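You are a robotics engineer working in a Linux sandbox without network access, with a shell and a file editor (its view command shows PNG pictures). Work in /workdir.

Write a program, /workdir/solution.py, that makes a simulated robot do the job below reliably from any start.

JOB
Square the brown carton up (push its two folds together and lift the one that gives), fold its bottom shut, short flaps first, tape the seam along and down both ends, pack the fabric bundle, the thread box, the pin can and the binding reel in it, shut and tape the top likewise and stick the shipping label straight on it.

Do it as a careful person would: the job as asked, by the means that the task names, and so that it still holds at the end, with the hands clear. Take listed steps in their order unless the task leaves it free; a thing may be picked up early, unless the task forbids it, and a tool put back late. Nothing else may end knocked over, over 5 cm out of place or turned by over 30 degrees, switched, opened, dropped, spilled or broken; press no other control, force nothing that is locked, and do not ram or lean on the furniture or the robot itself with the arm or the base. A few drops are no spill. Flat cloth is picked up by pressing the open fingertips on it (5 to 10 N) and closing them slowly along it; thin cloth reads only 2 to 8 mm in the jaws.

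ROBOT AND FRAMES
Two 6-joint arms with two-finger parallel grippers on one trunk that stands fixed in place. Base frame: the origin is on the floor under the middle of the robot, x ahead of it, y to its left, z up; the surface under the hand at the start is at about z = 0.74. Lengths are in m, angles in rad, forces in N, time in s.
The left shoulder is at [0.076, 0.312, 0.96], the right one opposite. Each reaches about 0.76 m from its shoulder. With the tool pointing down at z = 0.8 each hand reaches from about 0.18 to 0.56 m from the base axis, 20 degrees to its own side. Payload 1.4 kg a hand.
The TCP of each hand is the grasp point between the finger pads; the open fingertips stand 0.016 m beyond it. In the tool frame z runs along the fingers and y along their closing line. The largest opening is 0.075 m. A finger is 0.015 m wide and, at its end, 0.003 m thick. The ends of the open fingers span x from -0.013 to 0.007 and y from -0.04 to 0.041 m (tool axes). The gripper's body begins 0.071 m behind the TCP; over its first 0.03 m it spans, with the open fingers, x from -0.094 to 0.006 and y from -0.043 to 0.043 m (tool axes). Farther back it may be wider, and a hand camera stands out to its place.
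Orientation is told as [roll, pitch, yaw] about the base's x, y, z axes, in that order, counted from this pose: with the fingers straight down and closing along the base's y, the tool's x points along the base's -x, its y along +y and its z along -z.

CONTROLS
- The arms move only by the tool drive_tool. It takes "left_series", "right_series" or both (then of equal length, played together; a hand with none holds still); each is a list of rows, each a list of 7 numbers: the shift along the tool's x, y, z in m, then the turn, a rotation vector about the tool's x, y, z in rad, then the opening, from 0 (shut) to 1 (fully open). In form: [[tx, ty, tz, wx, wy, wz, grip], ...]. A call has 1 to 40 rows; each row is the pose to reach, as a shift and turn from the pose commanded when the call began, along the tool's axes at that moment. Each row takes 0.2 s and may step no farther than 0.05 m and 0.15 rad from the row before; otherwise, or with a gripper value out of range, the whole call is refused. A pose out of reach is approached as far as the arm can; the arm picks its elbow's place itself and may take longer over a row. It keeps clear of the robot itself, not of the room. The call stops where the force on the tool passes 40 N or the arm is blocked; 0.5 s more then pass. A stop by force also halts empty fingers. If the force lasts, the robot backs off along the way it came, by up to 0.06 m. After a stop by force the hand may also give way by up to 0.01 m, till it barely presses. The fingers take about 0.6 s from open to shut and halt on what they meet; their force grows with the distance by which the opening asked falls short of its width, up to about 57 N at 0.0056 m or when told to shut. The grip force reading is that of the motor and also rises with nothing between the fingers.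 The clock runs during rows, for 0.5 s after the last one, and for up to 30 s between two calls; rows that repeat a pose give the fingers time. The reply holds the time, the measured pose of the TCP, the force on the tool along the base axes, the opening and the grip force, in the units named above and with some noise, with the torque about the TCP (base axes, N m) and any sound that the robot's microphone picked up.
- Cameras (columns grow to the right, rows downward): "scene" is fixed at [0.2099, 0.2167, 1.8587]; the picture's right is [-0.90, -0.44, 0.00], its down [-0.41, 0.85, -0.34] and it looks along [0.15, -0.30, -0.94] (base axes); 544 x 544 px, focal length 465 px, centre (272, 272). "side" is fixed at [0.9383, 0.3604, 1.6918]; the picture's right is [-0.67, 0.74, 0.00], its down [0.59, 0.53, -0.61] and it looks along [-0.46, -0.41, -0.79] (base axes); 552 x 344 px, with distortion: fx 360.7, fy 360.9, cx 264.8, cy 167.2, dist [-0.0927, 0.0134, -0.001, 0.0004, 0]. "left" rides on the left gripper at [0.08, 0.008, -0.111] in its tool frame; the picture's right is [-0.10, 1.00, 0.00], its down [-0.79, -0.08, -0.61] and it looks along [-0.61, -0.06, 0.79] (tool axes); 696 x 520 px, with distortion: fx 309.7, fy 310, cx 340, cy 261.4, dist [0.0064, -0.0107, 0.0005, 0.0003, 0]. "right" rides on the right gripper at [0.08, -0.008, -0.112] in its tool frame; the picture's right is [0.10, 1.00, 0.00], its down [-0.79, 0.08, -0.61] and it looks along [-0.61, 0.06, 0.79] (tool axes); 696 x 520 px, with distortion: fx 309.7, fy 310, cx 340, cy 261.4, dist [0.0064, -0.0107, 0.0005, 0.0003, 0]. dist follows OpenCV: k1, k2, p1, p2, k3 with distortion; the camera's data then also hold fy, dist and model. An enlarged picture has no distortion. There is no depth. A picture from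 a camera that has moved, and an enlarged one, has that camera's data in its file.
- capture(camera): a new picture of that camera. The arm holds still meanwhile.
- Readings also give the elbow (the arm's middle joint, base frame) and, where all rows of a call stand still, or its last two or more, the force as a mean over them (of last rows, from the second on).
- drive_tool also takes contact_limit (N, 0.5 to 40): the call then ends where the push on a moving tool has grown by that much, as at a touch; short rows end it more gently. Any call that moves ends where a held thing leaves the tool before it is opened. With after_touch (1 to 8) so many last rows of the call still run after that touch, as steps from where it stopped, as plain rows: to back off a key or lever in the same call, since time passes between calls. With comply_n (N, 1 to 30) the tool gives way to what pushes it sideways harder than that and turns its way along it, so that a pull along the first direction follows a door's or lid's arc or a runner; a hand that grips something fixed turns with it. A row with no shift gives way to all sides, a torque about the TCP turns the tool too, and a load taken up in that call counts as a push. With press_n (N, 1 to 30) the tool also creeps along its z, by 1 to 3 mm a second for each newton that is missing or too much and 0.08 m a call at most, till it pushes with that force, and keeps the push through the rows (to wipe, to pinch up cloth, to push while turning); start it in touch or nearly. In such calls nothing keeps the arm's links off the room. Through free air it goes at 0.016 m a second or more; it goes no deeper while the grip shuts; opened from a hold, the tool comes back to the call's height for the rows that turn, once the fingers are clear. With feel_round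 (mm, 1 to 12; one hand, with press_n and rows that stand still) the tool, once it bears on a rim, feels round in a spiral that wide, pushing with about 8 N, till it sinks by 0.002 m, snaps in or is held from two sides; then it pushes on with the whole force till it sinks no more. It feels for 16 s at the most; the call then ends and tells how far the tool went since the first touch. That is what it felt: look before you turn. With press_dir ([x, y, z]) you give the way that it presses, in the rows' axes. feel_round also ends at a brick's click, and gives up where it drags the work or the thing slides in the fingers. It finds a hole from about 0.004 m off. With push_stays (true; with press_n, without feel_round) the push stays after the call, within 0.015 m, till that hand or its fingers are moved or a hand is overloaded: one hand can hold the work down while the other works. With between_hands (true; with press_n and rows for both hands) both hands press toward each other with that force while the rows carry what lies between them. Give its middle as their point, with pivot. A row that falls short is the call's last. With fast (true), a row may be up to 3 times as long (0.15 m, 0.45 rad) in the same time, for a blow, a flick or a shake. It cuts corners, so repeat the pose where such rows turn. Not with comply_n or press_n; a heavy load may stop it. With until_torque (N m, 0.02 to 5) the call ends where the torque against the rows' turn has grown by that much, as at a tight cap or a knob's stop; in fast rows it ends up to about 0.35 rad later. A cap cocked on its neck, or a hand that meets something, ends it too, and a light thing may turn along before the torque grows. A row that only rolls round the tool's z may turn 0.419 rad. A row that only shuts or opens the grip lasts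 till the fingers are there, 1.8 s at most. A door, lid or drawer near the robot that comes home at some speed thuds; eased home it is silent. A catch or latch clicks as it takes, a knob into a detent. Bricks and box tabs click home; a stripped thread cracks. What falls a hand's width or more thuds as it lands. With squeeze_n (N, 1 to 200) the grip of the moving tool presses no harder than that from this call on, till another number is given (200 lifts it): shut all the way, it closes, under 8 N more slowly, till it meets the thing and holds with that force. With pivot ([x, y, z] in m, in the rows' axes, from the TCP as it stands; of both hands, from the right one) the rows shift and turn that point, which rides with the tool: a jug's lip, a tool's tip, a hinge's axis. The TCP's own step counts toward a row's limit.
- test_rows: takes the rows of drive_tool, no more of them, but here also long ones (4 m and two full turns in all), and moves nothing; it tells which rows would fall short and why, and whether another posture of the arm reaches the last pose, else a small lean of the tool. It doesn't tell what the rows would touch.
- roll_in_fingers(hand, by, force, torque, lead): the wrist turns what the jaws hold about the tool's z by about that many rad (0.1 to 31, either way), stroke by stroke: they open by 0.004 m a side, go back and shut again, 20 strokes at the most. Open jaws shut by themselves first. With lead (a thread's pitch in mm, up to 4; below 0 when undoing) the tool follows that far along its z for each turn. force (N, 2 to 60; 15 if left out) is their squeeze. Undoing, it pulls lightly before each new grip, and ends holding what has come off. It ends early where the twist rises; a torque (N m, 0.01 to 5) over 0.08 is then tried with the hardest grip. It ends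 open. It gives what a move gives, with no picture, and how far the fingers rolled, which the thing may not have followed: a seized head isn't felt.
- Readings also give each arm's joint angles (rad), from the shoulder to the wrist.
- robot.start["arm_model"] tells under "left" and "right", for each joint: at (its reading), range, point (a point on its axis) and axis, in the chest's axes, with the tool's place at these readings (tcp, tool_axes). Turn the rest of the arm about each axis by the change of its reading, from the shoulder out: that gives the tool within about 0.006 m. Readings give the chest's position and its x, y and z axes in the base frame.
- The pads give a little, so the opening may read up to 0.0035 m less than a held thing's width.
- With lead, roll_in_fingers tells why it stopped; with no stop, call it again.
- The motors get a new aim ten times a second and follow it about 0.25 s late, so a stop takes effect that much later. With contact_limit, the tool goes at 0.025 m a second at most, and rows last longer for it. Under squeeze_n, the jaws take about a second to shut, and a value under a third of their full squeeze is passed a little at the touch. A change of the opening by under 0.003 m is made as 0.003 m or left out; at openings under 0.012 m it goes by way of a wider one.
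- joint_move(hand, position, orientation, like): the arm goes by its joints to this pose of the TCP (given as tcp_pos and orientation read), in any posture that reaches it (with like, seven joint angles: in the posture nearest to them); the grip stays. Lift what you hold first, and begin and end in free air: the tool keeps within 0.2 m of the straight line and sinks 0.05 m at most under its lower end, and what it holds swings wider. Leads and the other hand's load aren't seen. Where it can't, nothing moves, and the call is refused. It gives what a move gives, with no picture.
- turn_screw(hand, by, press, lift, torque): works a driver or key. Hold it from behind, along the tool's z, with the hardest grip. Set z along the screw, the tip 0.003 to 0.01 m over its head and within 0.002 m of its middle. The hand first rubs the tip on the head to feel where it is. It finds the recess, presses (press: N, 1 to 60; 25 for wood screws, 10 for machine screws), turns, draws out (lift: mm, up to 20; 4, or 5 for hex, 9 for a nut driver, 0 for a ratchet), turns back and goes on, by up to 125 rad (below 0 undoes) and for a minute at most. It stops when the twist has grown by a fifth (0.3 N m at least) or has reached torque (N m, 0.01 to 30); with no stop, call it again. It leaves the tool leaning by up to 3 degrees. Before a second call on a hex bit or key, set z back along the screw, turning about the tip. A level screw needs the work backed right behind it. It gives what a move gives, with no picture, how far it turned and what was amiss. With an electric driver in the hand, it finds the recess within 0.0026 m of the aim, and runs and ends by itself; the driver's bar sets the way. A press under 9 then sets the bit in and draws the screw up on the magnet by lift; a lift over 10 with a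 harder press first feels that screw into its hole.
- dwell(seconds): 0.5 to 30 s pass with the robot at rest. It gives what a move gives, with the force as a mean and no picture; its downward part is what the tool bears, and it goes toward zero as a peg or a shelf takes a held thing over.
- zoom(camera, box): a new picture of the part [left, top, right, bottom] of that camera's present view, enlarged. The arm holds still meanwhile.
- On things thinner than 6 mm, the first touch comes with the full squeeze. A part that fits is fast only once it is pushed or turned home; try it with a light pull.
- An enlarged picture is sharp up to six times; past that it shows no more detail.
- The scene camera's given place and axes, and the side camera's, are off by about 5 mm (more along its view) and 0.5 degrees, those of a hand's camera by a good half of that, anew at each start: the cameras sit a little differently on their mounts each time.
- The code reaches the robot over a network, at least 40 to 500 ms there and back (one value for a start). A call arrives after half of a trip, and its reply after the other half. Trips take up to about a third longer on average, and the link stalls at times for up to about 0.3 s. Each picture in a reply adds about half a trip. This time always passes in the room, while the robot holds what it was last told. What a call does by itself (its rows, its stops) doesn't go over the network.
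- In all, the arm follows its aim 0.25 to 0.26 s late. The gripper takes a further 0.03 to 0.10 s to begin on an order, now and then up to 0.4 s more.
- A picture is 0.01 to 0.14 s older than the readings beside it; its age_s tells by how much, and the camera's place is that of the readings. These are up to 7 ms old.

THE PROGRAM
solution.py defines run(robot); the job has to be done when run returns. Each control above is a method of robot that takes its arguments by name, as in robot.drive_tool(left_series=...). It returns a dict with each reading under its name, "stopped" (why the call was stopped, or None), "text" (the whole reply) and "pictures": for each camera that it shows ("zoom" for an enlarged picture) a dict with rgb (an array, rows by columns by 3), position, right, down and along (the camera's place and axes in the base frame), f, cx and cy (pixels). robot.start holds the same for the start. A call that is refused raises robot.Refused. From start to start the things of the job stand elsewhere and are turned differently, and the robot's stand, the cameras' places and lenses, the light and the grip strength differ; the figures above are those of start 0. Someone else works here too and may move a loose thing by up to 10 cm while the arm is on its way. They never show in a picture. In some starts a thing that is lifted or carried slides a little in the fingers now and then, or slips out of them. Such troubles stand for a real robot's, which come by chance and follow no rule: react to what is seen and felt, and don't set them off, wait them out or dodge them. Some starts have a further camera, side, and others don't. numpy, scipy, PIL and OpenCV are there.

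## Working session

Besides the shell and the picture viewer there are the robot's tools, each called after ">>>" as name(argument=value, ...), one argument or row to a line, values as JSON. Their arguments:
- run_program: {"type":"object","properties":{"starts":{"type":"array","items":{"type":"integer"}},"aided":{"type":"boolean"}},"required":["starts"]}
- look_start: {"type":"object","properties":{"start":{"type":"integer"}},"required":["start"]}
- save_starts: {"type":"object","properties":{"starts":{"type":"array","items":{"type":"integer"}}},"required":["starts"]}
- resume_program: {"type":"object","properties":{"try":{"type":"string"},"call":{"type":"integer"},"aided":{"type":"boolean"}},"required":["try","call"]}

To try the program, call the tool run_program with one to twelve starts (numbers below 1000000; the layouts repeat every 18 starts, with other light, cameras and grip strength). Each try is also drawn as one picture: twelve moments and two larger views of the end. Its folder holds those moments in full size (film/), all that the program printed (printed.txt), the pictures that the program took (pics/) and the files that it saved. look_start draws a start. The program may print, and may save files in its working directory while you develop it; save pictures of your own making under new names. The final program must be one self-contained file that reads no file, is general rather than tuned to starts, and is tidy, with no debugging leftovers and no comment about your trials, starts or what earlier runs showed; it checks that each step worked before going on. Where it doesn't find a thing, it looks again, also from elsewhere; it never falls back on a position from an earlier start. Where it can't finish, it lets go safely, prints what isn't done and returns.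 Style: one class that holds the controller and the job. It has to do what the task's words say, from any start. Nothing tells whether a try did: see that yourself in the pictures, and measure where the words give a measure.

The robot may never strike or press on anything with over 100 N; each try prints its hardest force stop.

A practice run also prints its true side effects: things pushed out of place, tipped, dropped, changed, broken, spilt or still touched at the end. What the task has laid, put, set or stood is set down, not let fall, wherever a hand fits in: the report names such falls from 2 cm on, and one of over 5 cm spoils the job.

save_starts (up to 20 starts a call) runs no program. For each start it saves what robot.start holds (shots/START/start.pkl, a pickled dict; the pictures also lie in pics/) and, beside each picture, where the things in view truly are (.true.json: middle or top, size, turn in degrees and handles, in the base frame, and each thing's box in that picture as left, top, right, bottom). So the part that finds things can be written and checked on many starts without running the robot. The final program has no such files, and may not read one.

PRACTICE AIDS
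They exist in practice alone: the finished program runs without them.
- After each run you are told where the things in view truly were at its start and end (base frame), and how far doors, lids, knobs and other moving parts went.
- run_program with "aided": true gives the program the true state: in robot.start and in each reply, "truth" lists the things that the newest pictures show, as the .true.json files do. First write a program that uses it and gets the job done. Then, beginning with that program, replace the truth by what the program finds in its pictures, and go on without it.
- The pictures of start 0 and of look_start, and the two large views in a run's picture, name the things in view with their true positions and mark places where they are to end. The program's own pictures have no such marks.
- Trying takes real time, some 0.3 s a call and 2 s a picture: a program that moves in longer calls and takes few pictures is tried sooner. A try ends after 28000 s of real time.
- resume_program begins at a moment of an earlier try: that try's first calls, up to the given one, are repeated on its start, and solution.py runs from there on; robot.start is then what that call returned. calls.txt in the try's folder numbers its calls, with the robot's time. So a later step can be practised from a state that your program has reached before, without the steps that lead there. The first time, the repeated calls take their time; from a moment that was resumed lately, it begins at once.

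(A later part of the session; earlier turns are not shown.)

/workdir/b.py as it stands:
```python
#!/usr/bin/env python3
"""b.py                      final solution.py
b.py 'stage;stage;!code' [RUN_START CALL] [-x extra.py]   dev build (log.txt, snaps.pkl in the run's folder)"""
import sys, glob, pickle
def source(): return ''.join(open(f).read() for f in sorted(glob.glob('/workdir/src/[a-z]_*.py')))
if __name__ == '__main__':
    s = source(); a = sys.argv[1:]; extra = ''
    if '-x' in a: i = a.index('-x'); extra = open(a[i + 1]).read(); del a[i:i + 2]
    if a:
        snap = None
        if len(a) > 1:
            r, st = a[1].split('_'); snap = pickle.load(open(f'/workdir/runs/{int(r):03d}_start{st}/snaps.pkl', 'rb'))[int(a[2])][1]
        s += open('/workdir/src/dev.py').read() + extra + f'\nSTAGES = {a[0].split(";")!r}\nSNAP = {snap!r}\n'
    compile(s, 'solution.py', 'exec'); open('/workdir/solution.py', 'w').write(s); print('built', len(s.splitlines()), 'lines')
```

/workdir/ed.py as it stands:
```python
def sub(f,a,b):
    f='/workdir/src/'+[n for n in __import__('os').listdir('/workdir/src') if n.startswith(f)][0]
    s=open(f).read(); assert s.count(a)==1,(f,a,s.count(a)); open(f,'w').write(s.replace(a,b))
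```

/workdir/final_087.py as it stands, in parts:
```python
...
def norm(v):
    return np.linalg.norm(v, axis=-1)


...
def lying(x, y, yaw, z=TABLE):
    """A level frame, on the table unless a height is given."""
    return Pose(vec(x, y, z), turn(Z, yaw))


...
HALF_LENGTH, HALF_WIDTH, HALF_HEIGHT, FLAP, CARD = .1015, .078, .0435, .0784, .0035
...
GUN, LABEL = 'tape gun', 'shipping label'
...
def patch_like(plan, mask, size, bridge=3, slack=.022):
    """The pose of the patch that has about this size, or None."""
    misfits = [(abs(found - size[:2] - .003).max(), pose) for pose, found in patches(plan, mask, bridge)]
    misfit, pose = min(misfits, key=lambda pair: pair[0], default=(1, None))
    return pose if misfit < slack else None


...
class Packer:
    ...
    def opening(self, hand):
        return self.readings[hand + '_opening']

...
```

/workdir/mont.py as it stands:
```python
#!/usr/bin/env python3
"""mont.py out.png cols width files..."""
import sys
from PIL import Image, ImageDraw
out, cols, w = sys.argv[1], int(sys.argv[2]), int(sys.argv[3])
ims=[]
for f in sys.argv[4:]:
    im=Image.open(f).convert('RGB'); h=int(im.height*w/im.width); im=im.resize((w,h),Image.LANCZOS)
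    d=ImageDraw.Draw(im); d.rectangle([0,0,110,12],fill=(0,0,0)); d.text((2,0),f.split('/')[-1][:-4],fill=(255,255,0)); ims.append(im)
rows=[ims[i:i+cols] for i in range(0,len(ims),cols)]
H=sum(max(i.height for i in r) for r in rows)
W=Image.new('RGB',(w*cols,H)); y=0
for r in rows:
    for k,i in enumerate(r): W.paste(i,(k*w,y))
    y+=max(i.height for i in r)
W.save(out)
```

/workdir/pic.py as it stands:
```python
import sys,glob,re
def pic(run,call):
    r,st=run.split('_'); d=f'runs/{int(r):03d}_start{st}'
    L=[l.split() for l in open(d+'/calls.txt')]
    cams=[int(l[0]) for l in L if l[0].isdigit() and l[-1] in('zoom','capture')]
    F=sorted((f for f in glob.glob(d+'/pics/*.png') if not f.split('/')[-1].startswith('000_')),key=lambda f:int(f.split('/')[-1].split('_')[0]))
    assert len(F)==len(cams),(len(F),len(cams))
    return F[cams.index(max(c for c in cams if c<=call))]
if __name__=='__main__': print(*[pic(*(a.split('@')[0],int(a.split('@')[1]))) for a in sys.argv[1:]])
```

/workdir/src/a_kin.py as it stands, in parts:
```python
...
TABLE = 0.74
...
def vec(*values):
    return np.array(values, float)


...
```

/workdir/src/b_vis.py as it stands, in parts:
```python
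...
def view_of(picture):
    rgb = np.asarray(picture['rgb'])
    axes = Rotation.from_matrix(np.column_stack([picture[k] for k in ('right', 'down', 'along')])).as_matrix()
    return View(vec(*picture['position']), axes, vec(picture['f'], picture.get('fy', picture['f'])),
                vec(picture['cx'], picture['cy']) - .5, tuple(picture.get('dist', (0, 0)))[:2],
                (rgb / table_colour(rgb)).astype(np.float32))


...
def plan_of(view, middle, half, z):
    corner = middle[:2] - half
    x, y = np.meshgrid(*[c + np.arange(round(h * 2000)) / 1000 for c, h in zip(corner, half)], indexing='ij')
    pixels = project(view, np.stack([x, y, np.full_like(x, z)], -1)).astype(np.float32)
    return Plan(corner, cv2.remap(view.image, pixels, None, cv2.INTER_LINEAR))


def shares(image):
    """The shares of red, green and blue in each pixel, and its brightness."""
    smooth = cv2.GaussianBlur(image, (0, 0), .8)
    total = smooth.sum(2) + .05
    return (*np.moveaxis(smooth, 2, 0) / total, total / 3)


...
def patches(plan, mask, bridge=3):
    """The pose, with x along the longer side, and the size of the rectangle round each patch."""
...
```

>>> run_program(
  starts=[100,101,102,103,104,105,106,107,108],
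)

```text
start 100: the program ran to its end; ended at 1026 s after 414 calls; force stops 0; side effects: none; picture: runs/087_start100/film.png
truly, at the start (base frame, m): brown carton middle [0.516, 0.256, 0.742], turned -86.0 degrees; fabric bundle middle [0.41, 0.45, 0.756], turned -82.0 degrees; brown carton inside top [0.478, 0.254, 0.821], turned -86.0 degrees; thread box middle [0.5, 0.453, 0.755], turned -92.0 degrees; pin can middle [0.399, -0.073, 0.753], turned 116.0 degrees; binding reel middle [0.435, -0.223, 0.757], turned -34.0 degrees; shipping label middle [0.591, 0.464, 0.815], turned -86.0 degrees; brown carton back bottom flap middle [0.443, 0.096, 0.751], turned to 0.0 degrees (shut 90.0, open 0.0); brown carton right bottom flap middle [0.448, 0.072, 0.744], turned to -0.0 degrees (shut 90.0, open 0.0); brown carton back wall middle [0.526, 0.101, 0.751], turned to 178.0 degrees (shut 90.0, open 0.0); brown carton front bottom flap middle [0.433, 0.251, 0.742], turned to 0.0 degrees (shut 90.0, open 0.0); brown carton left bottom flap middle [0.435, 0.275, 0.748], turned to 0.0 degrees (shut 90.0, open 0.0); brown carton back top flap middle [0.609, 0.106, 0.751], turned to 0.0 degrees (shut 90.0, open 0.0); brown carton left wall middle [0.514, 0.28, 0.748], turned to 2.0 degrees (shut 90.0, open 0.0)
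truly, at the end (base frame, m): brown carton middle [0.529, 0.002, 0.785], turned -67.0 degrees; fabric bundle middle [0.475, 0.019, 0.763], turned 111.0 degrees; brown carton inside top [0.456, -0.03, 0.748], turned -67.0 degrees; thread box middle [0.42, -0.001, 0.762], turned 112.0 degrees; pin can middle [0.52, -0.064, 0.76], turned -10.0 degrees; binding reel middle [0.46, -0.077, 0.764], turned -10.0 degrees; shipping label middle [0.414, -0.041, 0.831], turned -156.0 degrees
truly, parts that move: brown carton back bottom flap turns from 90 (shut) to 0 (open) degrees: 0 at the start, -7.9 to 90.3 on the way, 90 at the end; brown carton right bottom flap turns from 90 (shut) to 0 (open) degrees: -0 at the start, -0.1 to 143.4 on the way, 89.8 at the end; brown carton back wall turns from 90 (shut) to 0 (open) degrees: 178 at the start, 45 to 178 on the way, 90.4 at the end; brown carton front bottom flap turns from 90 (shut) to 0 (open) degrees: 0 at the start, -1.2 to 90.3 on the way, 90 at the end; brown carton left bottom flap turns from 90 (shut) to 0 (open) degrees: 0 at the start, 0 to 147.4 on the way, 89.7 at the end; brown carton back top flap turns from 90 (shut) to 0 (open) degrees: 0 at the start, -5.2 to 90.3 on the way, 90.2 at the end; brown carton left wall turns from 90 (shut) to 0 (open) degrees: 2 at the start, 2 to 135 on the way, 89.6 at the end; brown carton left top flap turns from 90 (shut) to 0 (open) degrees: 0 at the start, -1 to 123.6 on the way, 89.9 at the end

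start 101: the program ran to its end; ended at 1110 s after 450 calls; force stops 0; side effects: none; picture: runs/087_start101/film.png
truly, at the start (base frame, m): fabric bundle middle [0.29, 0.394, 0.756], turned 111.0 degrees; brown carton inside top [0.501, 0.169, 0.821], turned -112.0 degrees; thread box middle [0.337, 0.273, 0.755], turned -86.0 degrees; pin can middle [0.419, -0.115, 0.753], turned -60.0 degrees; binding reel middle [0.475, -0.225, 0.757], turned -65.0 degrees; shipping label middle [0.479, 0.455, 0.815], turned -91.0 degrees; brown carton left bottom flap middle [0.471, 0.206, 0.748], turned to 0.0 degrees (shut 90.0, open 0.0); brown carton front bottom flap middle [0.458, 0.186, 0.742], turned to 0.0 degrees (shut 90.0, open 0.0); label feeder middle [0.505, 0.454, 0.777], turned -91.0 degrees; brown carton left wall middle [0.545, 0.177, 0.748], turned to 2.0 degrees (shut 90.0, open 0.0); brown carton back bottom flap middle [0.4, 0.041, 0.751], turned to 0.0 degrees (shut 90.0, open 0.0); brown carton right bottom flap middle [0.395, 0.018, 0.744], turned to -0.0 degrees (shut 90.0, open 0.0); brown carton back wall middle [0.477, 0.01, 0.751], turned to 178.0 degrees (shut 90.0, open 0.0); brown carton left top flap middle [0.618, 0.147, 0.748], turned to 0.0 degrees (shut 90.0, open 0.0)
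truly, at the end (base frame, m): brown carton middle [0.535, 0.005, 0.785], turned -67.0 degrees; fabric bundle middle [0.48, 0.02, 0.763], turned -68.0 degrees; thread box middle [0.423, 0.0, 0.762], turned 112.0 degrees; shipping label middle [0.422, -0.038, 0.831], turned -157.0 degrees; red tape gun middle [0.475, -0.379, 0.769], turned -69.0 degrees; label feeder middle [0.505, 0.454, 0.777], turned -91.0 degrees
truly, parts that move: brown carton left bottom flap turns from 90 (shut) to 0 (open) degrees: 0 at the start, 0 to 147.1 on the way, 89.7 at the end; brown carton front bottom flap turns from 90 (shut) to 0 (open) degrees: 0 at the start, -4.9 to 90.3 on the way, 90 at the end; brown carton left wall turns from 90 (shut) to 0 (open) degrees: 2 at the start, 2 to 135 on the way, 89.7 at the end; brown carton back bottom flap turns from 90 (shut) to 0 (open) degrees: 0 at the start, -8.3 to 90.3 on the way, 90 at the end; brown carton right bottom flap turns from 90 (shut) to 0 (open) degrees: -0 at the start, -0 to 146.4 on the way, 89.8 at the end; brown carton back wall turns from 90 (shut) to 0 (open) degrees: 178 at the start, 45 to 178 on the way, 90.3 at the end; brown carton left top flap turns from 90 (shut) to 0 (open) degrees: 0 at the start, -1.1 to 123.6 on the way, 89.9 at the end; brown carton front top flap turns from 90 (shut) to 0 (open) degrees: 0 at the start, -12.6 to 90.3 on the way, 90.2 at the end
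Trying again, as a move was stopped in row 12 (right hand): the held thing left the tool; the commanded pose is now the measured one.
Trying again, as a thing has slipped out of the jaws.

start 102: the program ran to its end; ended at 1001 s after 379 calls; force stops 0; side effects: none; picture: runs/087_start102/film.png
truly, at the start (base frame, m): brown carton middle [0.529, 0.113, 0.742], turned -92.0 degrees; fabric bundle middle [0.444, 0.317, 0.756], turned -88.0 degrees; brown carton inside top [0.491, 0.115, 0.821], turned -92.0 degrees; thread box middle [0.534, 0.31, 0.755], turned -98.0 degrees; pin can middle [0.394, -0.25, 0.753], turned -139.0 degrees; binding reel middle [0.389, -0.336, 0.757], turned 57.0 degrees; shipping label middle [0.625, 0.311, 0.815], turned -92.0 degrees; brown carton back bottom flap middle [0.439, -0.039, 0.751], turned to 0.0 degrees (shut 90.0, open 0.0); brown carton left bottom flap middle [0.45, 0.14, 0.748], turned to 0.0 degrees (shut 90.0, open 0.0); brown carton front bottom flap middle [0.445, 0.117, 0.742], turned to 0.0 degrees (shut 90.0, open 0.0); brown carton back wall middle [0.522, -0.043, 0.751], turned to 178.0 degrees (shut 90.0, open 0.0); brown carton left wall middle [0.53, 0.137, 0.748], turned to 2.0 degrees (shut 90.0, open 0.0); brown carton back top flap middle [0.605, -0.046, 0.751], turned to 0.0 degrees (shut 90.0, open 0.0); brown carton left top flap middle [0.609, 0.133, 0.748], turned to 0.0 degrees (shut 90.0, open 0.0); brown carton front top flap middle [0.612, 0.109, 0.742], turned to 0.0 degrees (shut 90.0, open 0.0); label feeder middle [0.651, 0.31, 0.777], turned -92.0 degrees
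truly, at the end (base frame, m): brown carton middle [0.522, 0.006, 0.785], turned -67.0 degrees; fabric bundle middle [0.473, 0.019, 0.763], turned 111.0 degrees; brown carton inside top [0.449, -0.026, 0.748], turned -67.0 degrees; thread box middle [0.411, 0.001, 0.762], turned 113.0 degrees; pin can middle [0.512, -0.067, 0.76], turned 62.0 degrees; binding reel middle [0.449, -0.076, 0.764], turned 169.0 degrees; shipping label middle [0.409, -0.036, 0.831], turned -158.0 degrees; red tape gun middle [0.474, -0.461, 0.769], turned -109.0 degrees
truly, parts that move: brown carton back bottom flap turns from 90 (shut) to 0 (open) degrees: 0 at the start, -7.3 to 90.3 on the way, 90 at the end; brown carton left bottom flap turns from 90 (shut) to 0 (open) degrees: 0 at the start, 0 to 143 on the way, 89.7 at the end; brown carton front bottom flap turns from 90 (shut) to 0 (open) degrees: 0 at the start, -3.9 to 90.3 on the way, 90 at the end; brown carton back wall turns from 90 (shut) to 0 (open) degrees: 178 at the start, 45 to 178 on the way, 90.5 at the end; brown carton left wall turns from 90 (shut) to 0 (open) degrees: 2 at the start, 2 to 135 on the way, 89.5 at the end; brown carton back top flap turns from 90 (shut) to 0 (open) degrees: 0 at the start, -8.4 to 90.3 on the way, 90.2 at the end; brown carton left top flap turns from 90 (shut) to 0 (open) degrees: 0 at the start, -1.3 to 123.6 on the way, 89.9 at the end; brown carton front top flap turns from 90 (shut) to 0 (open) degrees: 0 at the start, -12.9 to 90.3 on the way, 90.2 at the end

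start 103: the program ran to its end; ended at 971 s after 406 calls; force stops 0; side effects: none; picture: runs/087_start103/film.png
truly, at the start (base frame, m): brown carton middle [0.491, -0.038, 0.742], turned -88.0 degrees; fabric bundle middle [0.422, 0.314, 0.756], turned -84.0 degrees; brown carton inside top [0.454, -0.039, 0.821], turned -88.0 degrees; thread box middle [0.502, 0.275, 0.755], turned -89.0 degrees; pin can middle [0.34, -0.222, 0.753], turned -51.0 degrees; binding reel middle [0.329, -0.363, 0.757], turned 93.0 degrees; shipping label middle [0.608, 0.28, 0.815], turned -102.0 degrees; brown carton back bottom flap middle [0.414, -0.197, 0.751], turned to 0.0 degrees (shut 90.0, open 0.0); brown carton front bottom flap middle [0.408, -0.041, 0.742], turned to 0.0 degrees (shut 90.0, open 0.0); brown carton left bottom flap middle [0.411, -0.017, 0.748], turned to 0.0 degrees (shut 90.0, open 0.0); brown carton back wall middle [0.498, -0.193, 0.751], turned to 178.0 degrees (shut 90.0, open 0.0); brown carton left wall middle [0.49, -0.014, 0.748], turned to 2.0 degrees (shut 90.0, open 0.0); brown carton back top flap middle [0.581, -0.19, 0.751], turned to 0.0 degrees (shut 90.0, open 0.0); brown carton front top flap middle [0.575, -0.034, 0.742], turned to 0.0 degrees (shut 90.0, open 0.0); brown carton left top flap middle [0.57, -0.011, 0.748], turned to 0.0 degrees (shut 90.0, open 0.0); red tape gun middle [0.613, -0.35, 0.769], turned -13.0 degrees
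truly, at the end (base frame, m): brown carton middle [0.542, 0.013, 0.785], turned -69.0 degrees; fabric bundle middle [0.488, 0.033, 0.763], turned 111.0 degrees; brown carton inside top [0.467, -0.015, 0.748], turned -69.0 degrees; thread box middle [0.427, 0.013, 0.762], turned 112.0 degrees; pin can middle [0.523, -0.056, 0.76], turned -60.0 degrees; binding reel middle [0.465, -0.066, 0.764], turned -157.0 degrees; shipping label middle [0.43, -0.032, 0.831], turned -159.0 degrees; red tape gun middle [0.406, -0.49, 0.769], turned -100.0 degrees
truly, parts that move: brown carton back bottom flap turns from 90 (shut) to 0 (open) degrees: 0 at the start, -7.4 to 90.3 on the way, 90 at the end; brown carton front bottom flap turns from 90 (shut) to 0 (open) degrees: 0 at the start, -2.4 to 90.3 on the way, 90 at the end; brown carton left bottom flap turns from 90 (shut) to 0 (open) degrees: 0 at the start, 0 to 144.8 on the way, 89.7 at the end; brown carton back wall turns from 90 (shut) to 0 (open) degrees: 178 at the start, 45 to 178 on the way, 90.2 at the end; brown carton left wall turns from 90 (shut) to 0 (open) degrees: 2 at the start, 2 to 135 on the way, 89.8 at the end; brown carton back top flap turns from 90 (shut) to 0 (open) degrees: 0 at the start, -6.2 to 90.3 on the way, 90.2 at the end; brown carton front top flap turns from 90 (shut) to 0 (open) degrees: 0 at the start, -13.7 to 90.3 on the way, 90.2 at the end; brown carton left top flap turns from 90 (shut) to 0 (open) degrees: 0 at the start, -1.1 to 123.6 on the way, 89.9 at the end

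start 104: the program ran to its end; ended at 1020 s after 392 calls; force stops 0; side effects: none; picture: runs/087_start104/film.png
truly, at the start (base frame, m): brown carton middle [0.516, 0.067, 0.742], turned -67.0 degrees; fabric bundle middle [0.509, 0.45, 0.756], turned 23.0 degrees; brown carton inside top [0.481, 0.053, 0.821], turned -67.0 degrees; thread box middle [0.574, 0.257, 0.755], turned -94.0 degrees; pin can middle [0.399, -0.131, 0.753], turned 34.0 degrees; binding reel middle [0.38, -0.292, 0.757], turned -103.0 degrees; shipping label middle [0.696, 0.252, 0.815], turned -69.0 degrees; brown carton back bottom flap middle [0.499, -0.109, 0.751], turned to 0.0 degrees (shut 90.0, open 0.0); brown carton front bottom flap middle [0.439, 0.035, 0.742], turned to 0.0 degrees (shut 90.0, open 0.0); brown carton left bottom flap middle [0.433, 0.059, 0.748], turned to 0.0 degrees (shut 90.0, open 0.0); brown carton right bottom flap middle [0.511, -0.129, 0.744], turned to -0.0 degrees (shut 90.0, open 0.0); brown carton left wall middle [0.507, 0.089, 0.748], turned to 2.0 degrees (shut 90.0, open 0.0); brown carton back wall middle [0.576, -0.077, 0.751], turned to 178.0 degrees (shut 90.0, open 0.0); brown carton left top flap middle [0.58, 0.12, 0.748], turned to 0.0 degrees (shut 90.0, open 0.0); brown carton front top flap middle [0.593, 0.099, 0.742], turned to 0.0 degrees (shut 90.0, open 0.0); brown carton back top flap middle [0.653, -0.045, 0.751], turned to 0.0 degrees (shut 90.0, open 0.0)
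truly, at the end (base frame, m): brown carton middle [0.53, 0.02, 0.785], turned -65.0 degrees; fabric bundle middle [0.479, 0.036, 0.763], turned -68.0 degrees; brown carton inside top [0.457, -0.013, 0.748], turned -65.0 degrees; thread box middle [0.42, 0.011, 0.762], turned 113.0 degrees; pin can middle [0.52, -0.054, 0.76], turned -30.0 degrees; binding reel middle [0.456, -0.062, 0.764], turned 7.0 degrees; shipping label middle [0.42, -0.027, 0.831], turned -155.0 degrees; red tape gun middle [0.455, -0.444, 0.769], turned -99.0 degrees
truly, parts that move: brown carton back bottom flap turns from 90 (shut) to 0 (open) degrees: 0 at the start, -7.6 to 90.3 on the way, 90 at the end; brown carton front bottom flap turns from 90 (shut) to 0 (open) degrees: 0 at the start, -4.3 to 90.3 on the way, 90 at the end; brown carton left bottom flap turns from 90 (shut) to 0 (open) degrees: 0 at the start, 0 to 145 on the way, 89.7 at the end; brown carton right bottom flap turns from 90 (shut) to 0 (open) degrees: -0 at the start, -0.9 to 140.7 on the way, 89.8 at the end; brown carton left wall turns from 90 (shut) to 0 (open) degrees: 2 at the start, 2 to 135 on the way, 89.7 at the end; brown carton back wall turns from 90 (shut) to 0 (open) degrees: 178 at the start, 45 to 178 on the way, 90.3 at the end; brown carton left top flap turns from 90 (shut) to 0 (open) degrees: 0 at the start, -1.4 to 123.6 on the way, 89.9 at the end; brown carton front top flap turns from 90 (shut) to 0 (open) degrees: 0 at the start, -13.2 to 90.3 on the way, 90.2 at the end

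start 105: the program ran to its end; ended at 1072 s after 389 calls; force stops 0; side effects: none; picture: runs/087_start105/film.png
truly, at the start (base frame, m): brown carton middle [0.459, -0.006, 0.742], turned -102.0 degrees; fabric bundle middle [0.628, 0.018, 0.756], turned 80.0 degrees; brown carton inside top [0.422, 0.002, 0.821], turned -102.0 degrees; thread box middle [0.497, 0.188, 0.755], turned -108.0 degrees; pin can middle [0.3, -0.307, 0.753], turned -102.0 degrees; binding reel middle [0.244, -0.455, 0.757], turned 177.0 degrees; shipping label middle [0.587, 0.174, 0.815], turned -102.0 degrees; brown carton back bottom flap middle [0.345, -0.141, 0.751], turned to 0.0 degrees (shut 90.0, open 0.0); brown carton back wall middle [0.427, -0.158, 0.751], turned to 178.0 degrees (shut 90.0, open 0.0); brown carton back top flap middle [0.508, -0.175, 0.751], turned to 0.0 degrees (shut 90.0, open 0.0); brown carton front bottom flap middle [0.378, 0.012, 0.742], turned to 0.0 degrees (shut 90.0, open 0.0); brown carton left bottom flap middle [0.386, 0.034, 0.748], turned to 0.0 degrees (shut 90.0, open 0.0); brown carton left wall middle [0.464, 0.018, 0.748], turned to 2.0 degrees (shut 90.0, open 0.0); red tape gun middle [0.508, -0.398, 0.769], turned -2.0 degrees; brown carton front top flap middle [0.541, -0.023, 0.742], turned to 0.0 degrees (shut 90.0, open 0.0); brown carton left top flap middle [0.542, 0.001, 0.748], turned to 0.0 degrees (shut 90.0, open 0.0)
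truly, at the end (base frame, m): brown carton middle [0.532, -0.08, 0.785], turned -66.0 degrees; fabric bundle middle [0.489, -0.066, 0.763], turned -65.0 degrees; brown carton inside top [0.459, -0.112, 0.748], turned -66.0 degrees; thread box middle [0.428, -0.074, 0.762], turned 115.0 degrees; pin can middle [0.519, -0.149, 0.76], turned -109.0 degrees; binding reel middle [0.461, -0.165, 0.764], turned -130.0 degrees; shipping label middle [0.42, -0.124, 0.831], turned -156.0 degrees; red tape gun middle [0.33, -0.513, 0.769], turned -110.0 degrees
truly, parts that move: brown carton back bottom flap turns from 90 (shut) to 0 (open) degrees: 0 at the start, -10.4 to 90.3 on the way, 90 at the end; brown carton back wall turns from 90 (shut) to 0 (open) degrees: 178 at the start, 45 to 178 on the way, 90.6 at the end; brown carton back top flap turns from 90 (shut) to 0 (open) degrees: 0 at the start, -6.9 to 90.3 on the way, 90.2 at the end; brown carton front bottom flap turns from 90 (shut) to 0 (open) degrees: 0 at the start, -7.7 to 90.3 on the way, 90 at the end; brown carton left bottom flap turns from 90 (shut) to 0 (open) degrees: 0 at the start, -1.2 to 138.7 on the way, 89.7 at the end; brown carton left wall turns from 90 (shut) to 0 (open) degrees: 2 at the start, 2 to 135 on the way, 89.4 at the end; brown carton front top flap turns from 90 (shut) to 0 (open) degrees: 0 at the start, -14.1 to 90.3 on the way, 90.2 at the end; brown carton left top flap turns from 90 (shut) to 0 (open) degrees: 0 at the start, -1.4 to 118.4 on the way, 89.9 at the end

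start 106: the program ran to its end; ended at 1064 s after 397 calls; force stops 0; side effects: none; picture: runs/087_start106/film.png
truly, at the start (base frame, m): brown carton middle [0.484, 0.08, 0.742], turned -98.0 degrees; fabric bundle middle [0.419, 0.29, 0.756], turned -94.0 degrees; brown carton inside top [0.447, 0.085, 0.821], turned -98.0 degrees; thread box middle [0.508, 0.275, 0.755], turned -104.0 degrees; pin can middle [0.347, -0.233, 0.753], turned -98.0 degrees; binding reel middle [0.34, -0.339, 0.757], turned -108.0 degrees; shipping label middle [0.599, 0.268, 0.815], turned -98.0 degrees; brown carton back bottom flap middle [0.38, -0.063, 0.751], turned to 0.0 degrees (shut 90.0, open 0.0); brown carton left bottom flap middle [0.408, 0.114, 0.748], turned to 0.0 degrees (shut 90.0, open 0.0); brown carton front bottom flap middle [0.401, 0.091, 0.742], turned to 0.0 degrees (shut 90.0, open 0.0); brown carton left wall middle [0.487, 0.103, 0.748], turned to 2.0 degrees (shut 90.0, open 0.0); brown carton back wall middle [0.462, -0.075, 0.751], turned to 178.0 degrees (shut 90.0, open 0.0); brown carton left top flap middle [0.566, 0.092, 0.748], turned to 0.0 degrees (shut 90.0, open 0.0); brown carton back top flap middle [0.545, -0.086, 0.751], turned to 0.0 degrees (shut 90.0, open 0.0); brown carton front top flap middle [0.566, 0.068, 0.742], turned to 0.0 degrees (shut 90.0, open 0.0); label feeder middle [0.624, 0.264, 0.777], turned -98.0 degrees
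truly, at the end (base frame, m): brown carton middle [0.526, 0.008, 0.785], turned -69.0 degrees; fabric bundle middle [0.473, 0.029, 0.763], turned 110.0 degrees; brown carton inside top [0.452, -0.021, 0.748], turned -69.0 degrees; thread box middle [0.409, 0.009, 0.762], turned -69.0 degrees; pin can middle [0.51, -0.063, 0.76], turned 105.0 degrees; binding reel middle [0.449, -0.071, 0.764], turned 2.0 degrees; shipping label middle [0.411, -0.027, 0.831], turned -159.0 degrees; red tape gun middle [0.395, -0.456, 0.769], turned -121.0 degrees
truly, parts that move: brown carton back bottom flap turns from 90 (shut) to 0 (open) degrees: 0 at the start, -6.9 to 90.3 on the way, 90 at the end; brown carton left bottom flap turns from 90 (shut) to 0 (open) degrees: 0 at the start, 0 to 146.2 on the way, 89.7 at the end; brown carton front bottom flap turns from 90 (shut) to 0 (open) degrees: 0 at the start, -4.5 to 90.3 on the way, 90 at the end; brown carton left wall turns from 90 (shut) to 0 (open) degrees: 2 at the start, 2 to 135 on the way, 89.6 at the end; brown carton back wall turns from 90 (shut) to 0 (open) degrees: 178 at the start, 45 to 178 on the way, 90.4 at the end; brown carton left top flap turns from 90 (shut) to 0 (open) degrees: 0 at the start, -1.2 to 123.6 on the way, 89.9 at the end; brown carton back top flap turns from 90 (shut) to 0 (open) degrees: 0 at the start, -5.9 to 90.3 on the way, 90.2 at the end; brown carton front top flap turns from 90 (shut) to 0 (open) degrees: 0 at the start, -14.7 to 90.3 on the way, 90.2 at the end

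start 107: the program ran to its end; ended at 1068 s after 399 calls; force stops 0; side effects: none; picture: runs/087_start107/film.png
truly, at the start (base frame, m): brown carton middle [0.473, 0.062, 0.742], turned -107.0 degrees; fabric bundle middle [0.392, 0.315, 0.756], turned -156.0 degrees; brown carton inside top [0.437, 0.073, 0.821], turned -107.0 degrees; thread box middle [0.502, 0.271, 0.755], turned -95.0 degrees; pin can middle [0.314, -0.215, 0.753], turned -69.0 degrees; binding reel middle [0.297, -0.307, 0.757], turned -115.0 degrees; shipping label middle [0.596, 0.237, 0.815], turned -97.0 degrees; brown carton back bottom flap middle [0.347, -0.062, 0.751], turned to 0.0 degrees (shut 90.0, open 0.0); brown carton back wall middle [0.426, -0.087, 0.751], turned to 178.0 degrees (shut 90.0, open 0.0); brown carton back top flap middle [0.506, -0.111, 0.751], turned to 0.0 degrees (shut 90.0, open 0.0); brown carton front bottom flap middle [0.393, 0.087, 0.742], turned to 0.0 degrees (shut 90.0, open 0.0); brown carton left bottom flap middle [0.404, 0.108, 0.748], turned to 0.0 degrees (shut 90.0, open 0.0); brown carton left wall middle [0.48, 0.085, 0.748], turned to 2.0 degrees (shut 90.0, open 0.0); brown carton front top flap middle [0.552, 0.037, 0.742], turned to 0.0 degrees (shut 90.0, open 0.0); brown carton left top flap middle [0.556, 0.061, 0.748], turned to 0.0 degrees (shut 90.0, open 0.0); red tape gun middle [0.528, -0.333, 0.769], turned 22.0 degrees
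truly, at the end (base frame, m): brown carton middle [0.534, -0.007, 0.785], turned -66.0 degrees; fabric bundle middle [0.48, 0.006, 0.763], turned 113.0 degrees; brown carton inside top [0.461, -0.04, 0.748], turned -66.0 degrees; thread box middle [0.42, -0.013, 0.762], turned 112.0 degrees; pin can middle [0.52, -0.078, 0.76], turned -70.0 degrees; binding reel middle [0.461, -0.088, 0.764], turned -4.0 degrees; shipping label middle [0.419, -0.046, 0.831], turned -156.0 degrees; red tape gun middle [0.354, -0.45, 0.769], turned -110.0 degrees
truly, parts that move: brown carton back bottom flap turns from 90 (shut) to 0 (open) degrees: 0 at the start, -7.4 to 90.3 on the way, 90 at the end; brown carton back wall turns from 90 (shut) to 0 (open) degrees: 178 at the start, 45 to 178 on the way, 90.3 at the end; brown carton back top flap turns from 90 (shut) to 0 (open) degrees: 0 at the start, -6.7 to 90.3 on the way, 90.2 at the end; brown carton front bottom flap turns from 90 (shut) to 0 (open) degrees: 0 at the start, -4.2 to 90.3 on the way, 90 at the end; brown carton left bottom flap turns from 90 (shut) to 0 (open) degrees: 0 at the start, 0 to 145.4 on the way, 89.7 at the end; brown carton left wall turns from 90 (shut) to 0 (open) degrees: 2 at the start, 2 to 135 on the way, 89.7 at the end; brown carton front top flap turns from 90 (shut) to 0 (open) degrees: 0 at the start, -13.2 to 90.3 on the way, 90.2 at the end; brown carton left top flap turns from 90 (shut) to 0 (open) degrees: 0 at the start, -1.5 to 123.3 on the way, 89.9 at the end
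Trying again, as the carton has fallen flat again.

start 108: the program ran to its end; ended at 980 s after 372 calls; force stops 0; side effects: none; picture: runs/087_start108/film.png
truly, at the start (base frame, m): brown carton middle [0.461, 0.054, 0.742], turned -98.0 degrees; fabric bundle middle [0.379, 0.241, 0.756], turned -48.0 degrees; brown carton inside top [0.424, 0.059, 0.821], turned -98.0 degrees; thread box middle [0.493, 0.341, 0.755], turned -98.0 degrees; pin can middle [0.317, -0.277, 0.753], turned -61.0 degrees; binding reel middle [0.306, -0.437, 0.757], turned 66.0 degrees; shipping label middle [0.575, 0.243, 0.815], turned -98.0 degrees; brown carton back bottom flap middle [0.358, -0.09, 0.751], turned to 0.0 degrees (shut 90.0, open 0.0); brown carton back wall middle [0.441, -0.1, 0.751], turned to 178.0 degrees (shut 90.0, open 0.0); brown carton front bottom flap middle [0.378, 0.065, 0.742], turned to 0.0 degrees (shut 90.0, open 0.0); brown carton left bottom flap middle [0.385, 0.088, 0.748], turned to 0.0 degrees (shut 90.0, open 0.0); brown carton left wall middle [0.464, 0.078, 0.748], turned to 2.0 degrees (shut 90.0, open 0.0); brown carton back top flap middle [0.523, -0.111, 0.751], turned to 0.0 degrees (shut 90.0, open 0.0); brown carton front top flap middle [0.544, 0.043, 0.742], turned to 0.0 degrees (shut 90.0, open 0.0); brown carton left top flap middle [0.543, 0.067, 0.748], turned to 0.0 degrees (shut 90.0, open 0.0)
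truly, at the end (base frame, m): brown carton middle [0.53, -0.012, 0.785], turned -66.0 degrees; fabric bundle middle [0.466, -0.002, 0.763], turned -68.0 degrees; brown carton inside top [0.457, -0.045, 0.748], turned -66.0 degrees; thread box middle [0.405, -0.023, 0.762], turned 111.0 degrees; pin can middle [0.509, -0.088, 0.76], turned -39.0 degrees; shipping label middle [0.419, -0.058, 0.831], turned -156.0 degrees; red tape gun middle [0.426, -0.467, 0.769], turned -81.0 degrees
truly, parts that move: brown carton back bottom flap turns from 90 (shut) to 0 (open) degrees: 0 at the start, -7.6 to 90.3 on the way, 90 at the end; brown carton back wall turns from 90 (shut) to 0 (open) degrees: 178 at the start, 45 to 178 on the way, 90.3 at the end; brown carton front bottom flap turns from 90 (shut) to 0 (open) degrees: 0 at the start, -3.6 to 90.3 on the way, 90 at the end; brown carton left bottom flap turns from 90 (shut) to 0 (open) degrees: 0 at the start, 0 to 145.1 on the way, 89.7 at the end; brown carton left wall turns from 90 (shut) to 0 (open) degrees: 2 at the start, 2 to 135 on the way, 89.7 at the end; brown carton back top flap turns from 90 (shut) to 0 (open) degrees: 0 at the start, -4.4 to 90.3 on the way, 90.2 at the end; brown carton front top flap turns from 90 (shut) to 0 (open) degrees: 0 at the start, -15 to 90.3 on the way, 90.2 at the end; brown carton left top flap turns from 90 (shut) to 0 (open) degrees: 0 at the start, -1.5 to 122.9 on the way, 89.9 at the end
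```

```bash
cd /workdir; cmp solution.py final_087.py && echo same; head -5 runs/087_start101/calls.txt; awk '$NF=="zoom"||$NF=="capture"{printf "%s%s ", $1, substr($NF,1,1)}' runs/087_start101/calls.txt | cut -c1-900; echo; grep -n -i "stop\|left the" runs/087_start101/calls.txt | head; awk '$NF=="zoom"||$NF=="capture"{printf "%s%s ", $1, substr($NF,1,1)}' runs/087_start108/calls.txt; echo; awk '$NF=="zoom"||$NF=="capture"{printf "%s%s ", $1, substr($NF,1,1)}' runs/087_start107/calls.txt
```

```text
same
1 2.7 s drive_tool
2 3.6 s joint_move
3 4.5 s joint_move
4 4.8 s zoom
5 5.1 s zoom
4z 5z 6z 7z 8z 10c 12c 14c 16c 18c 20c 22c 24c 27c 29c 31c 33c 35c 37c 39c 41c 43z 44z 45z 46z 47z 48z 49z 50z 51z 52z 53z 55c 56c 58z 59z 60z 61z 62z 64c 75z 76z 77z 78z 79z 81c 83c 85c 87c 89c 91c 93z 94z 95z 96z 97z 99c 101c 103c 105c 107c 109c 111c 114c 124z 125z 127c 137z 138z 140c 150z 157z 170z 178z 187z 193z 209z 220z 225z 226z 228c 235c 260z 261z 266z 273z 274z 275z 276z 284z 285z 286z 288c 297z 298z 300c 309z 310z 312c 321z 322z 323z 325c 327c 337z 339c 348z 354z 370z 381z 386z 387z 389c 396c 421z 422z 428z 429z 431c 436z 449z 450z 

4z 5z 6z 7z 8z 10c 12c 14c 16c 18c 20c 22c 24c 27c 29c 31c 33c 35c 37c 39c 41c 43z 44z 45z 46z 47z 48z 49z 50z 51z 52z 53z 55c 56c 58z 59z 60z 61z 62z 64c 74z 75z 77c 87z 93z 106z 114z 123z 129z 145z 156z 161z 162z 164c 171c 196z 197z 203z 210z 211z 212z 213z 221z 222z 223z 225c 234z 235z 237c 246z 247z 249c 258z 259z 261c 270z 276z 292z 303z 308z 309z 311c 318c 343z 344z 350z 351z 353c 358z 371z 372z 
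4z 5z 6z 7z 8z 10c 12c 14c 16c 18c 20c 22c 24c 27c 29c 31c 33c 35c 37c 39c 41c 43z 44z 45z 46z 47z 48z 49z 50z 51z 52z 53z 55c 56c 58z 59z 60z 61z 62z 67z 68z 70c 80z 81z 83c 93z 99z 115z 116z 117z 129z 137z 146z 152z 168z 179z 184z 185z 187c 194c 219z 220z 226z 233z 234z 235z 236z 244z 245z 246z 248c 257z 258z 260c 269z 270z 271z 272z 273z 274z 276c 285z 286z 288c 297z 303z 319z 330z 335z 336z 338c 345c 370z 371z 377z 378z 380c 385z 398z 399z 
```

```bash
cd /workdir && sed -n 62,80p runs/087_start101/calls.txt | tr '\n' ';'; echo; python3 mont.py v/m.png 4 330 $(python3 pic.py 87_101@62 87_101@64 87_101@75 87_101@79 87_101@97 87_101@111 87_101@114 87_101@124 87_101@348 87_108@270 87_107@115 87_107@116)
```

```text
62 88.6 s zoom;63 93.3 s drive_tool;64 93.5 s capture;65 95.4 s drive_tool;66 97.9 s drive_tool;67 99.6 s drive_tool;68 103.8 s drive_tool;69 104.7 s drive_tool;70 106.0 s drive_tool;71 107.0 s drive_tool;72 108.6 s drive_tool;73 112.0 s drive_tool;74 112.9 s joint_move;75 113.1 s zoom;76 113.7 s zoom;77 114.0 s zoom;78 114.3 s zoom;79 114.6 s zoom;80 120.0 s drive_tool;
```

View /workdir/v/m.png

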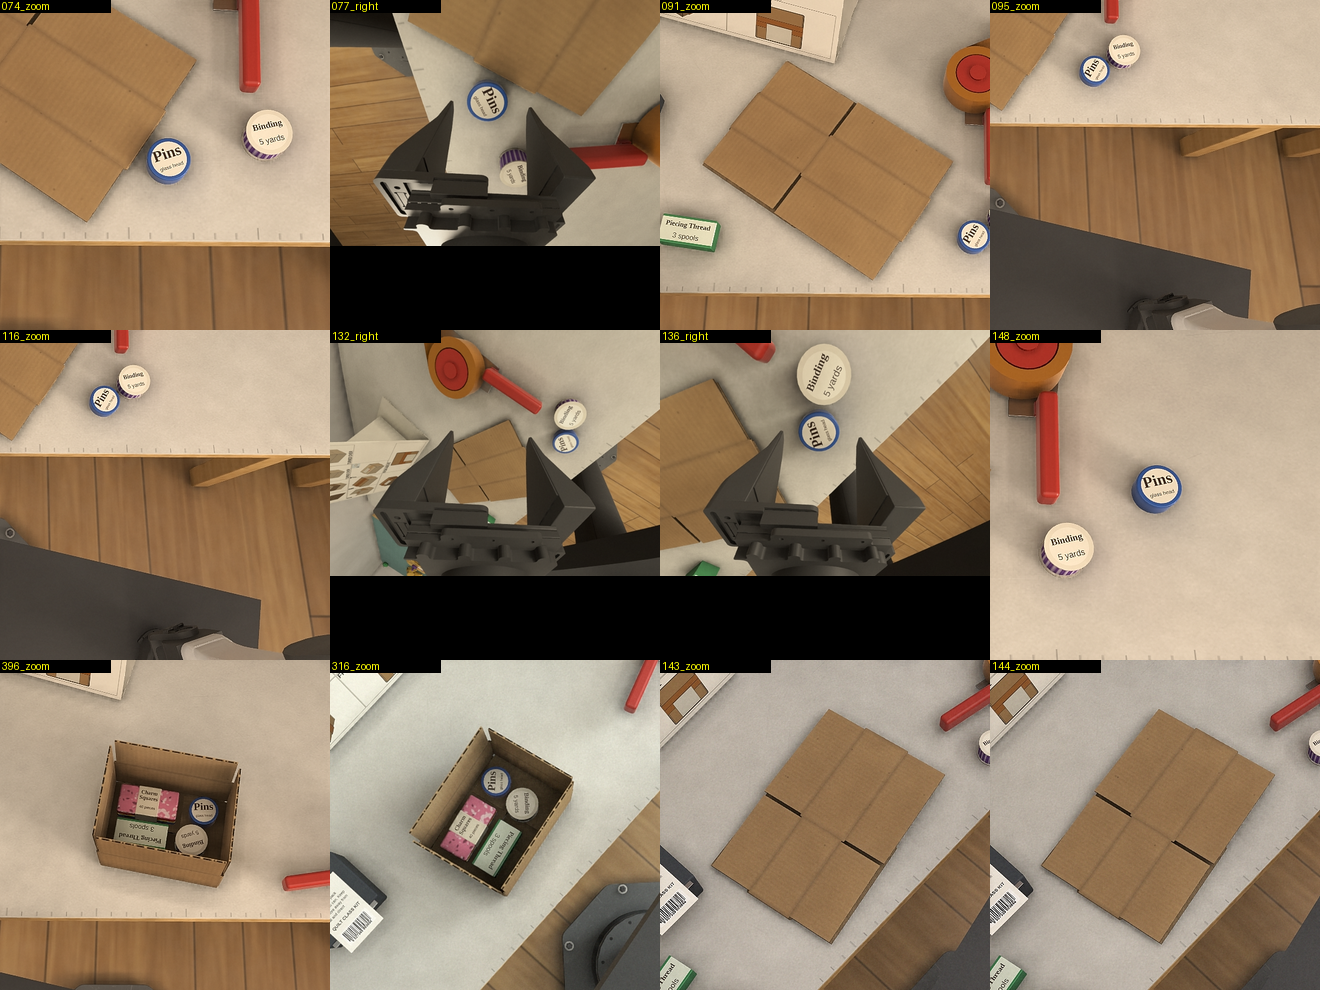

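```bash
cd /workdir && export OMP_NUM_THREADS=1 && python3 mont.py v/m.png 5 260 $(for s in 100 101 102 103 104 105 106 107 108; do python3 pic.py 87_$s@999; done) && python3 - <<'E'
import b, json, glob, numpy as np
from PIL import Image
from pic import pic
g={}; exec(b.source(), g); globals().update(g)
def load(f):
    d=json.load(open(f[:-4]+'.json')); d['rgb']=np.array(Image.open(f).convert('RGB')); return view_of(d)
v=load(pic('87_101',79)); plan=plan_of(v,vec(.45,-.2,0),vec(.12,.12),TABLE+.014); r,gg,bb,l=shares(plan.image)
m=bb-np.maximum(r,gg)>.06
print('old',[(p.p[:2].round(3),s.round(3)) for p,s in patches(plan,m,15)])
print('hist of g-r in mask',np.histogram((gg-r)[m],np.arange(-.16,.2,.02))[0])
print('new',[(p.p[:2].round(3),s.round(3)) for p,s in patches(plan,m&(gg>r),15)])
E
```

```text
old [(array([ 0.434, -0.185]), array([0.077, 0.053]))]
hist of g-r in mask [  0   0  13  36  24  25  26   0  11 225 250 242 303   0   0   0   0]
new [(array([ 0.426, -0.18 ]), array([0.056, 0.052]))]
```

View /workdir/v/m.png

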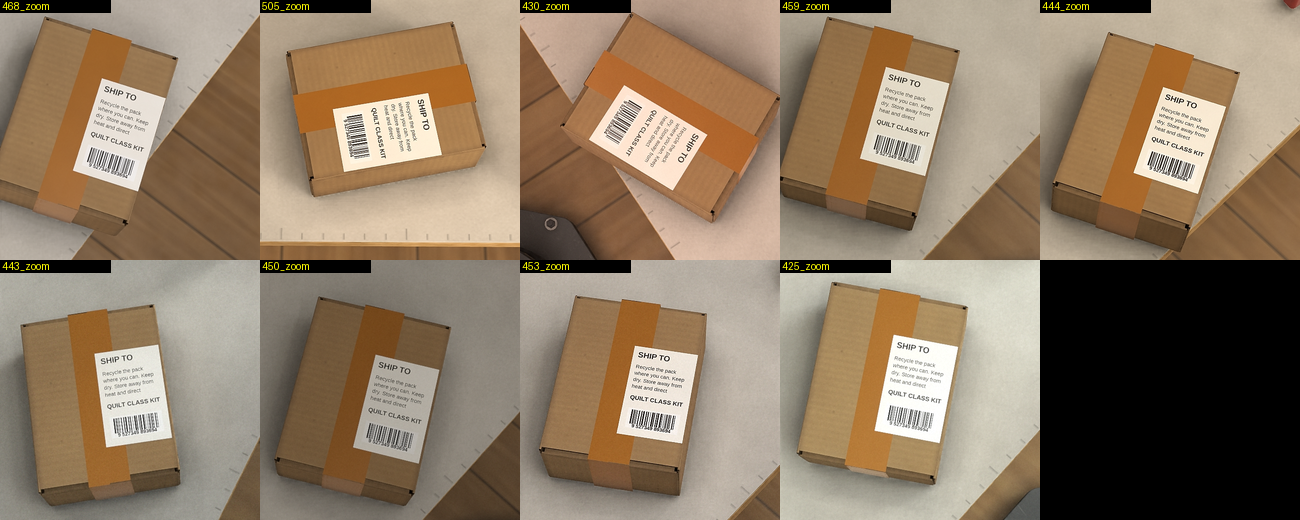

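```bash
cd /workdir && export OMP_NUM_THREADS=1 && python3 - <<'E'
from ed import sub
sub('b', 'return patch_like(plan, b - np.maximum(r, g) > .06, size, 15, .014)', 'return patch_like(plan, (b - g > .06) & (g > r), size, 15, .014)')
sub('e', 'lying(-.037, 0, -90, CARD)', 'lying(-.034, 0, -90, CARD)')
sub('d', '''        lost = [hand for hand, load in self.load.items() if load and load[0] != LABEL and self.opening(hand) < .012]
''', '''        lost = [hand for hand, load in self.load.items() if f'({hand} hand): the held thing left' in (stopped or '')
                or (load and load[0] != LABEL and self.opening(hand) < .012)]
''')
E
python3 b.py && python3 lint.py | grep -v "no doc"; python3 - <<'E'
import b, json, glob, numpy as np
from PIL import Image
old={}; exec(open('final_087.py').read(), old); new={}; exec(b.source(), new)
worst=0;n=0
for d in sorted(glob.glob('runs/08[0-47]_*')):
    F=sorted(glob.glob(d+'/pics/*zoom*.png'))[:4]
    if len(F)<4: continue
    t=[np.array(Image.open(f).convert('RGB')) for f in F]; p=json.load(open(F[0][:-4]+'.json'))
    p['rgb']=np.vstack([np.hstack(t[:2]),np.hstack(t[2:])]); v=new['view_of'](p)
    a,c=(g['detect']('pin can',v,*g['WORKTOP']) for g in (old,new)); n+=1
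    if not(a and c): print(d,bool(a),bool(c))
    else: worst=max(worst,np.linalg.norm(a.p-c.p))
print(n,'overviews; largest change',round(worst*1000,1),'mm')
E
sed -n 100,116p runs/087_start107/calls.txt | awk '{printf "%s:%s ",$1,$2}'; echo; sed -n 118,129p runs/087_start107/calls.txt | awk '{printf "%s:%s ",$1,$2}'; echo; for f in runs/08[0-4]*/log.txt; do awk '/^== open_carton/{if(n)printf "%d,",n-2; n=0} $2=="push"{n++} END{if(n)printf "%d ",n-2}' $f; done; echo; grep -B12 -A1 "folds do not give" runs/078_start9/log.txt | grep push | cut -c1-140
```

```text
built 1896 lines
39 overviews; largest change 0 mm
100:205.9 101:208.1 102:209.9 103:211.8 104:213.5 105:215.5 106:217.3 107:218.8 108:220.9 109:226.9 110:232.2 111:233.6 112:237.1 113:238.2 114:239.3 115:239.6 116:240.3 
118:245.0 119:247.2 120:249.1 121:250.9 122:252.7 123:254.7 124:256.5 125:262.4 126:267.6 127:269.0 128:272.8 129:273.1 
4 4 3 4 3 4 3 3 3 3 4,3 4 4 4,3 4 3 4 3 4 3 3 4 4 4 3 3 4 4 5 
109 push  l[486 77 745] e[2 10 6] r1 o38.1 r[485 -293 740] e[0 2 0] r1 o0.0 C[488 -108 747] y0 t1 s2  
110 push  l[486 74 745] e[2 7 6] r1 o38.1 r[484 -290 740] e[0 5 0] r1 o0.0 C[488 -108 747] y1 t1 s2  
111 push  l[480 73 760] e[-4 7 -9] r2 o38.1 r[485 -289 740] e[0 6 0] r1 o0.0 C[485 -108 754] y1 t3 s2  
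112 push  l[481 69 789] e[-3 8 -10] r2 o38.1 r[484 -287 740] e[0 7 0] r2 o0.0 C[486 -109 768] y1 t8 s2  
113 push  l[481 64 818] e[-3 8 -11] r2 o38.1 r[484 -286 739] e[0 9 -1] r2 o0.0 C[485 -111 784] y1 t13 s2  
114 push  l[481 58 845] e[-3 12 -14] r3 o38.1 r[485 -286 740] e[0 9 0] r2 o0.0 C[485 -114 798] y1 t17 s2  
115 push  l[484 47 879] e[0 13 -9] r2 o38.1 r[485 -285 740] e[0 10 0] r2 o0.0 C[486 -120 814] y1 t23 s2  
116 push  l[487 33 907] e[3 15 -12] r3 o38.1 r[485 -284 740] e[0 10 0] r2 o0.0 C[488 -127 828] y0 t28 s2  
117 push  l[481 70 793] e[-3 8 -6] r3 o38.1 r[484 -288 740] e[0 6 0] r1 o0.0 C[485 -110 772] y1 t9 s2  
118 push  l[483 75 743] e[-2 8 5] r2 o37.8 r[484 -292 740] e[0 3 0] r1 o0.0 C[486 -108 747] y1 t1 s2  
```

```bash
cd /workdir && export OMP_NUM_THREADS=1 && Q=-q python3 dr.py '!job(self,"make_room")' 1 7 && python3 b.py && python3 -c "import solution" && cp solution.py final_088.py
```

```text
1: 1006s end_tape/roll arms 0.018; fetch/pick feeder left 0.005
7: 1056s end_tape/roll arms 0.018
built 1896 lines
```

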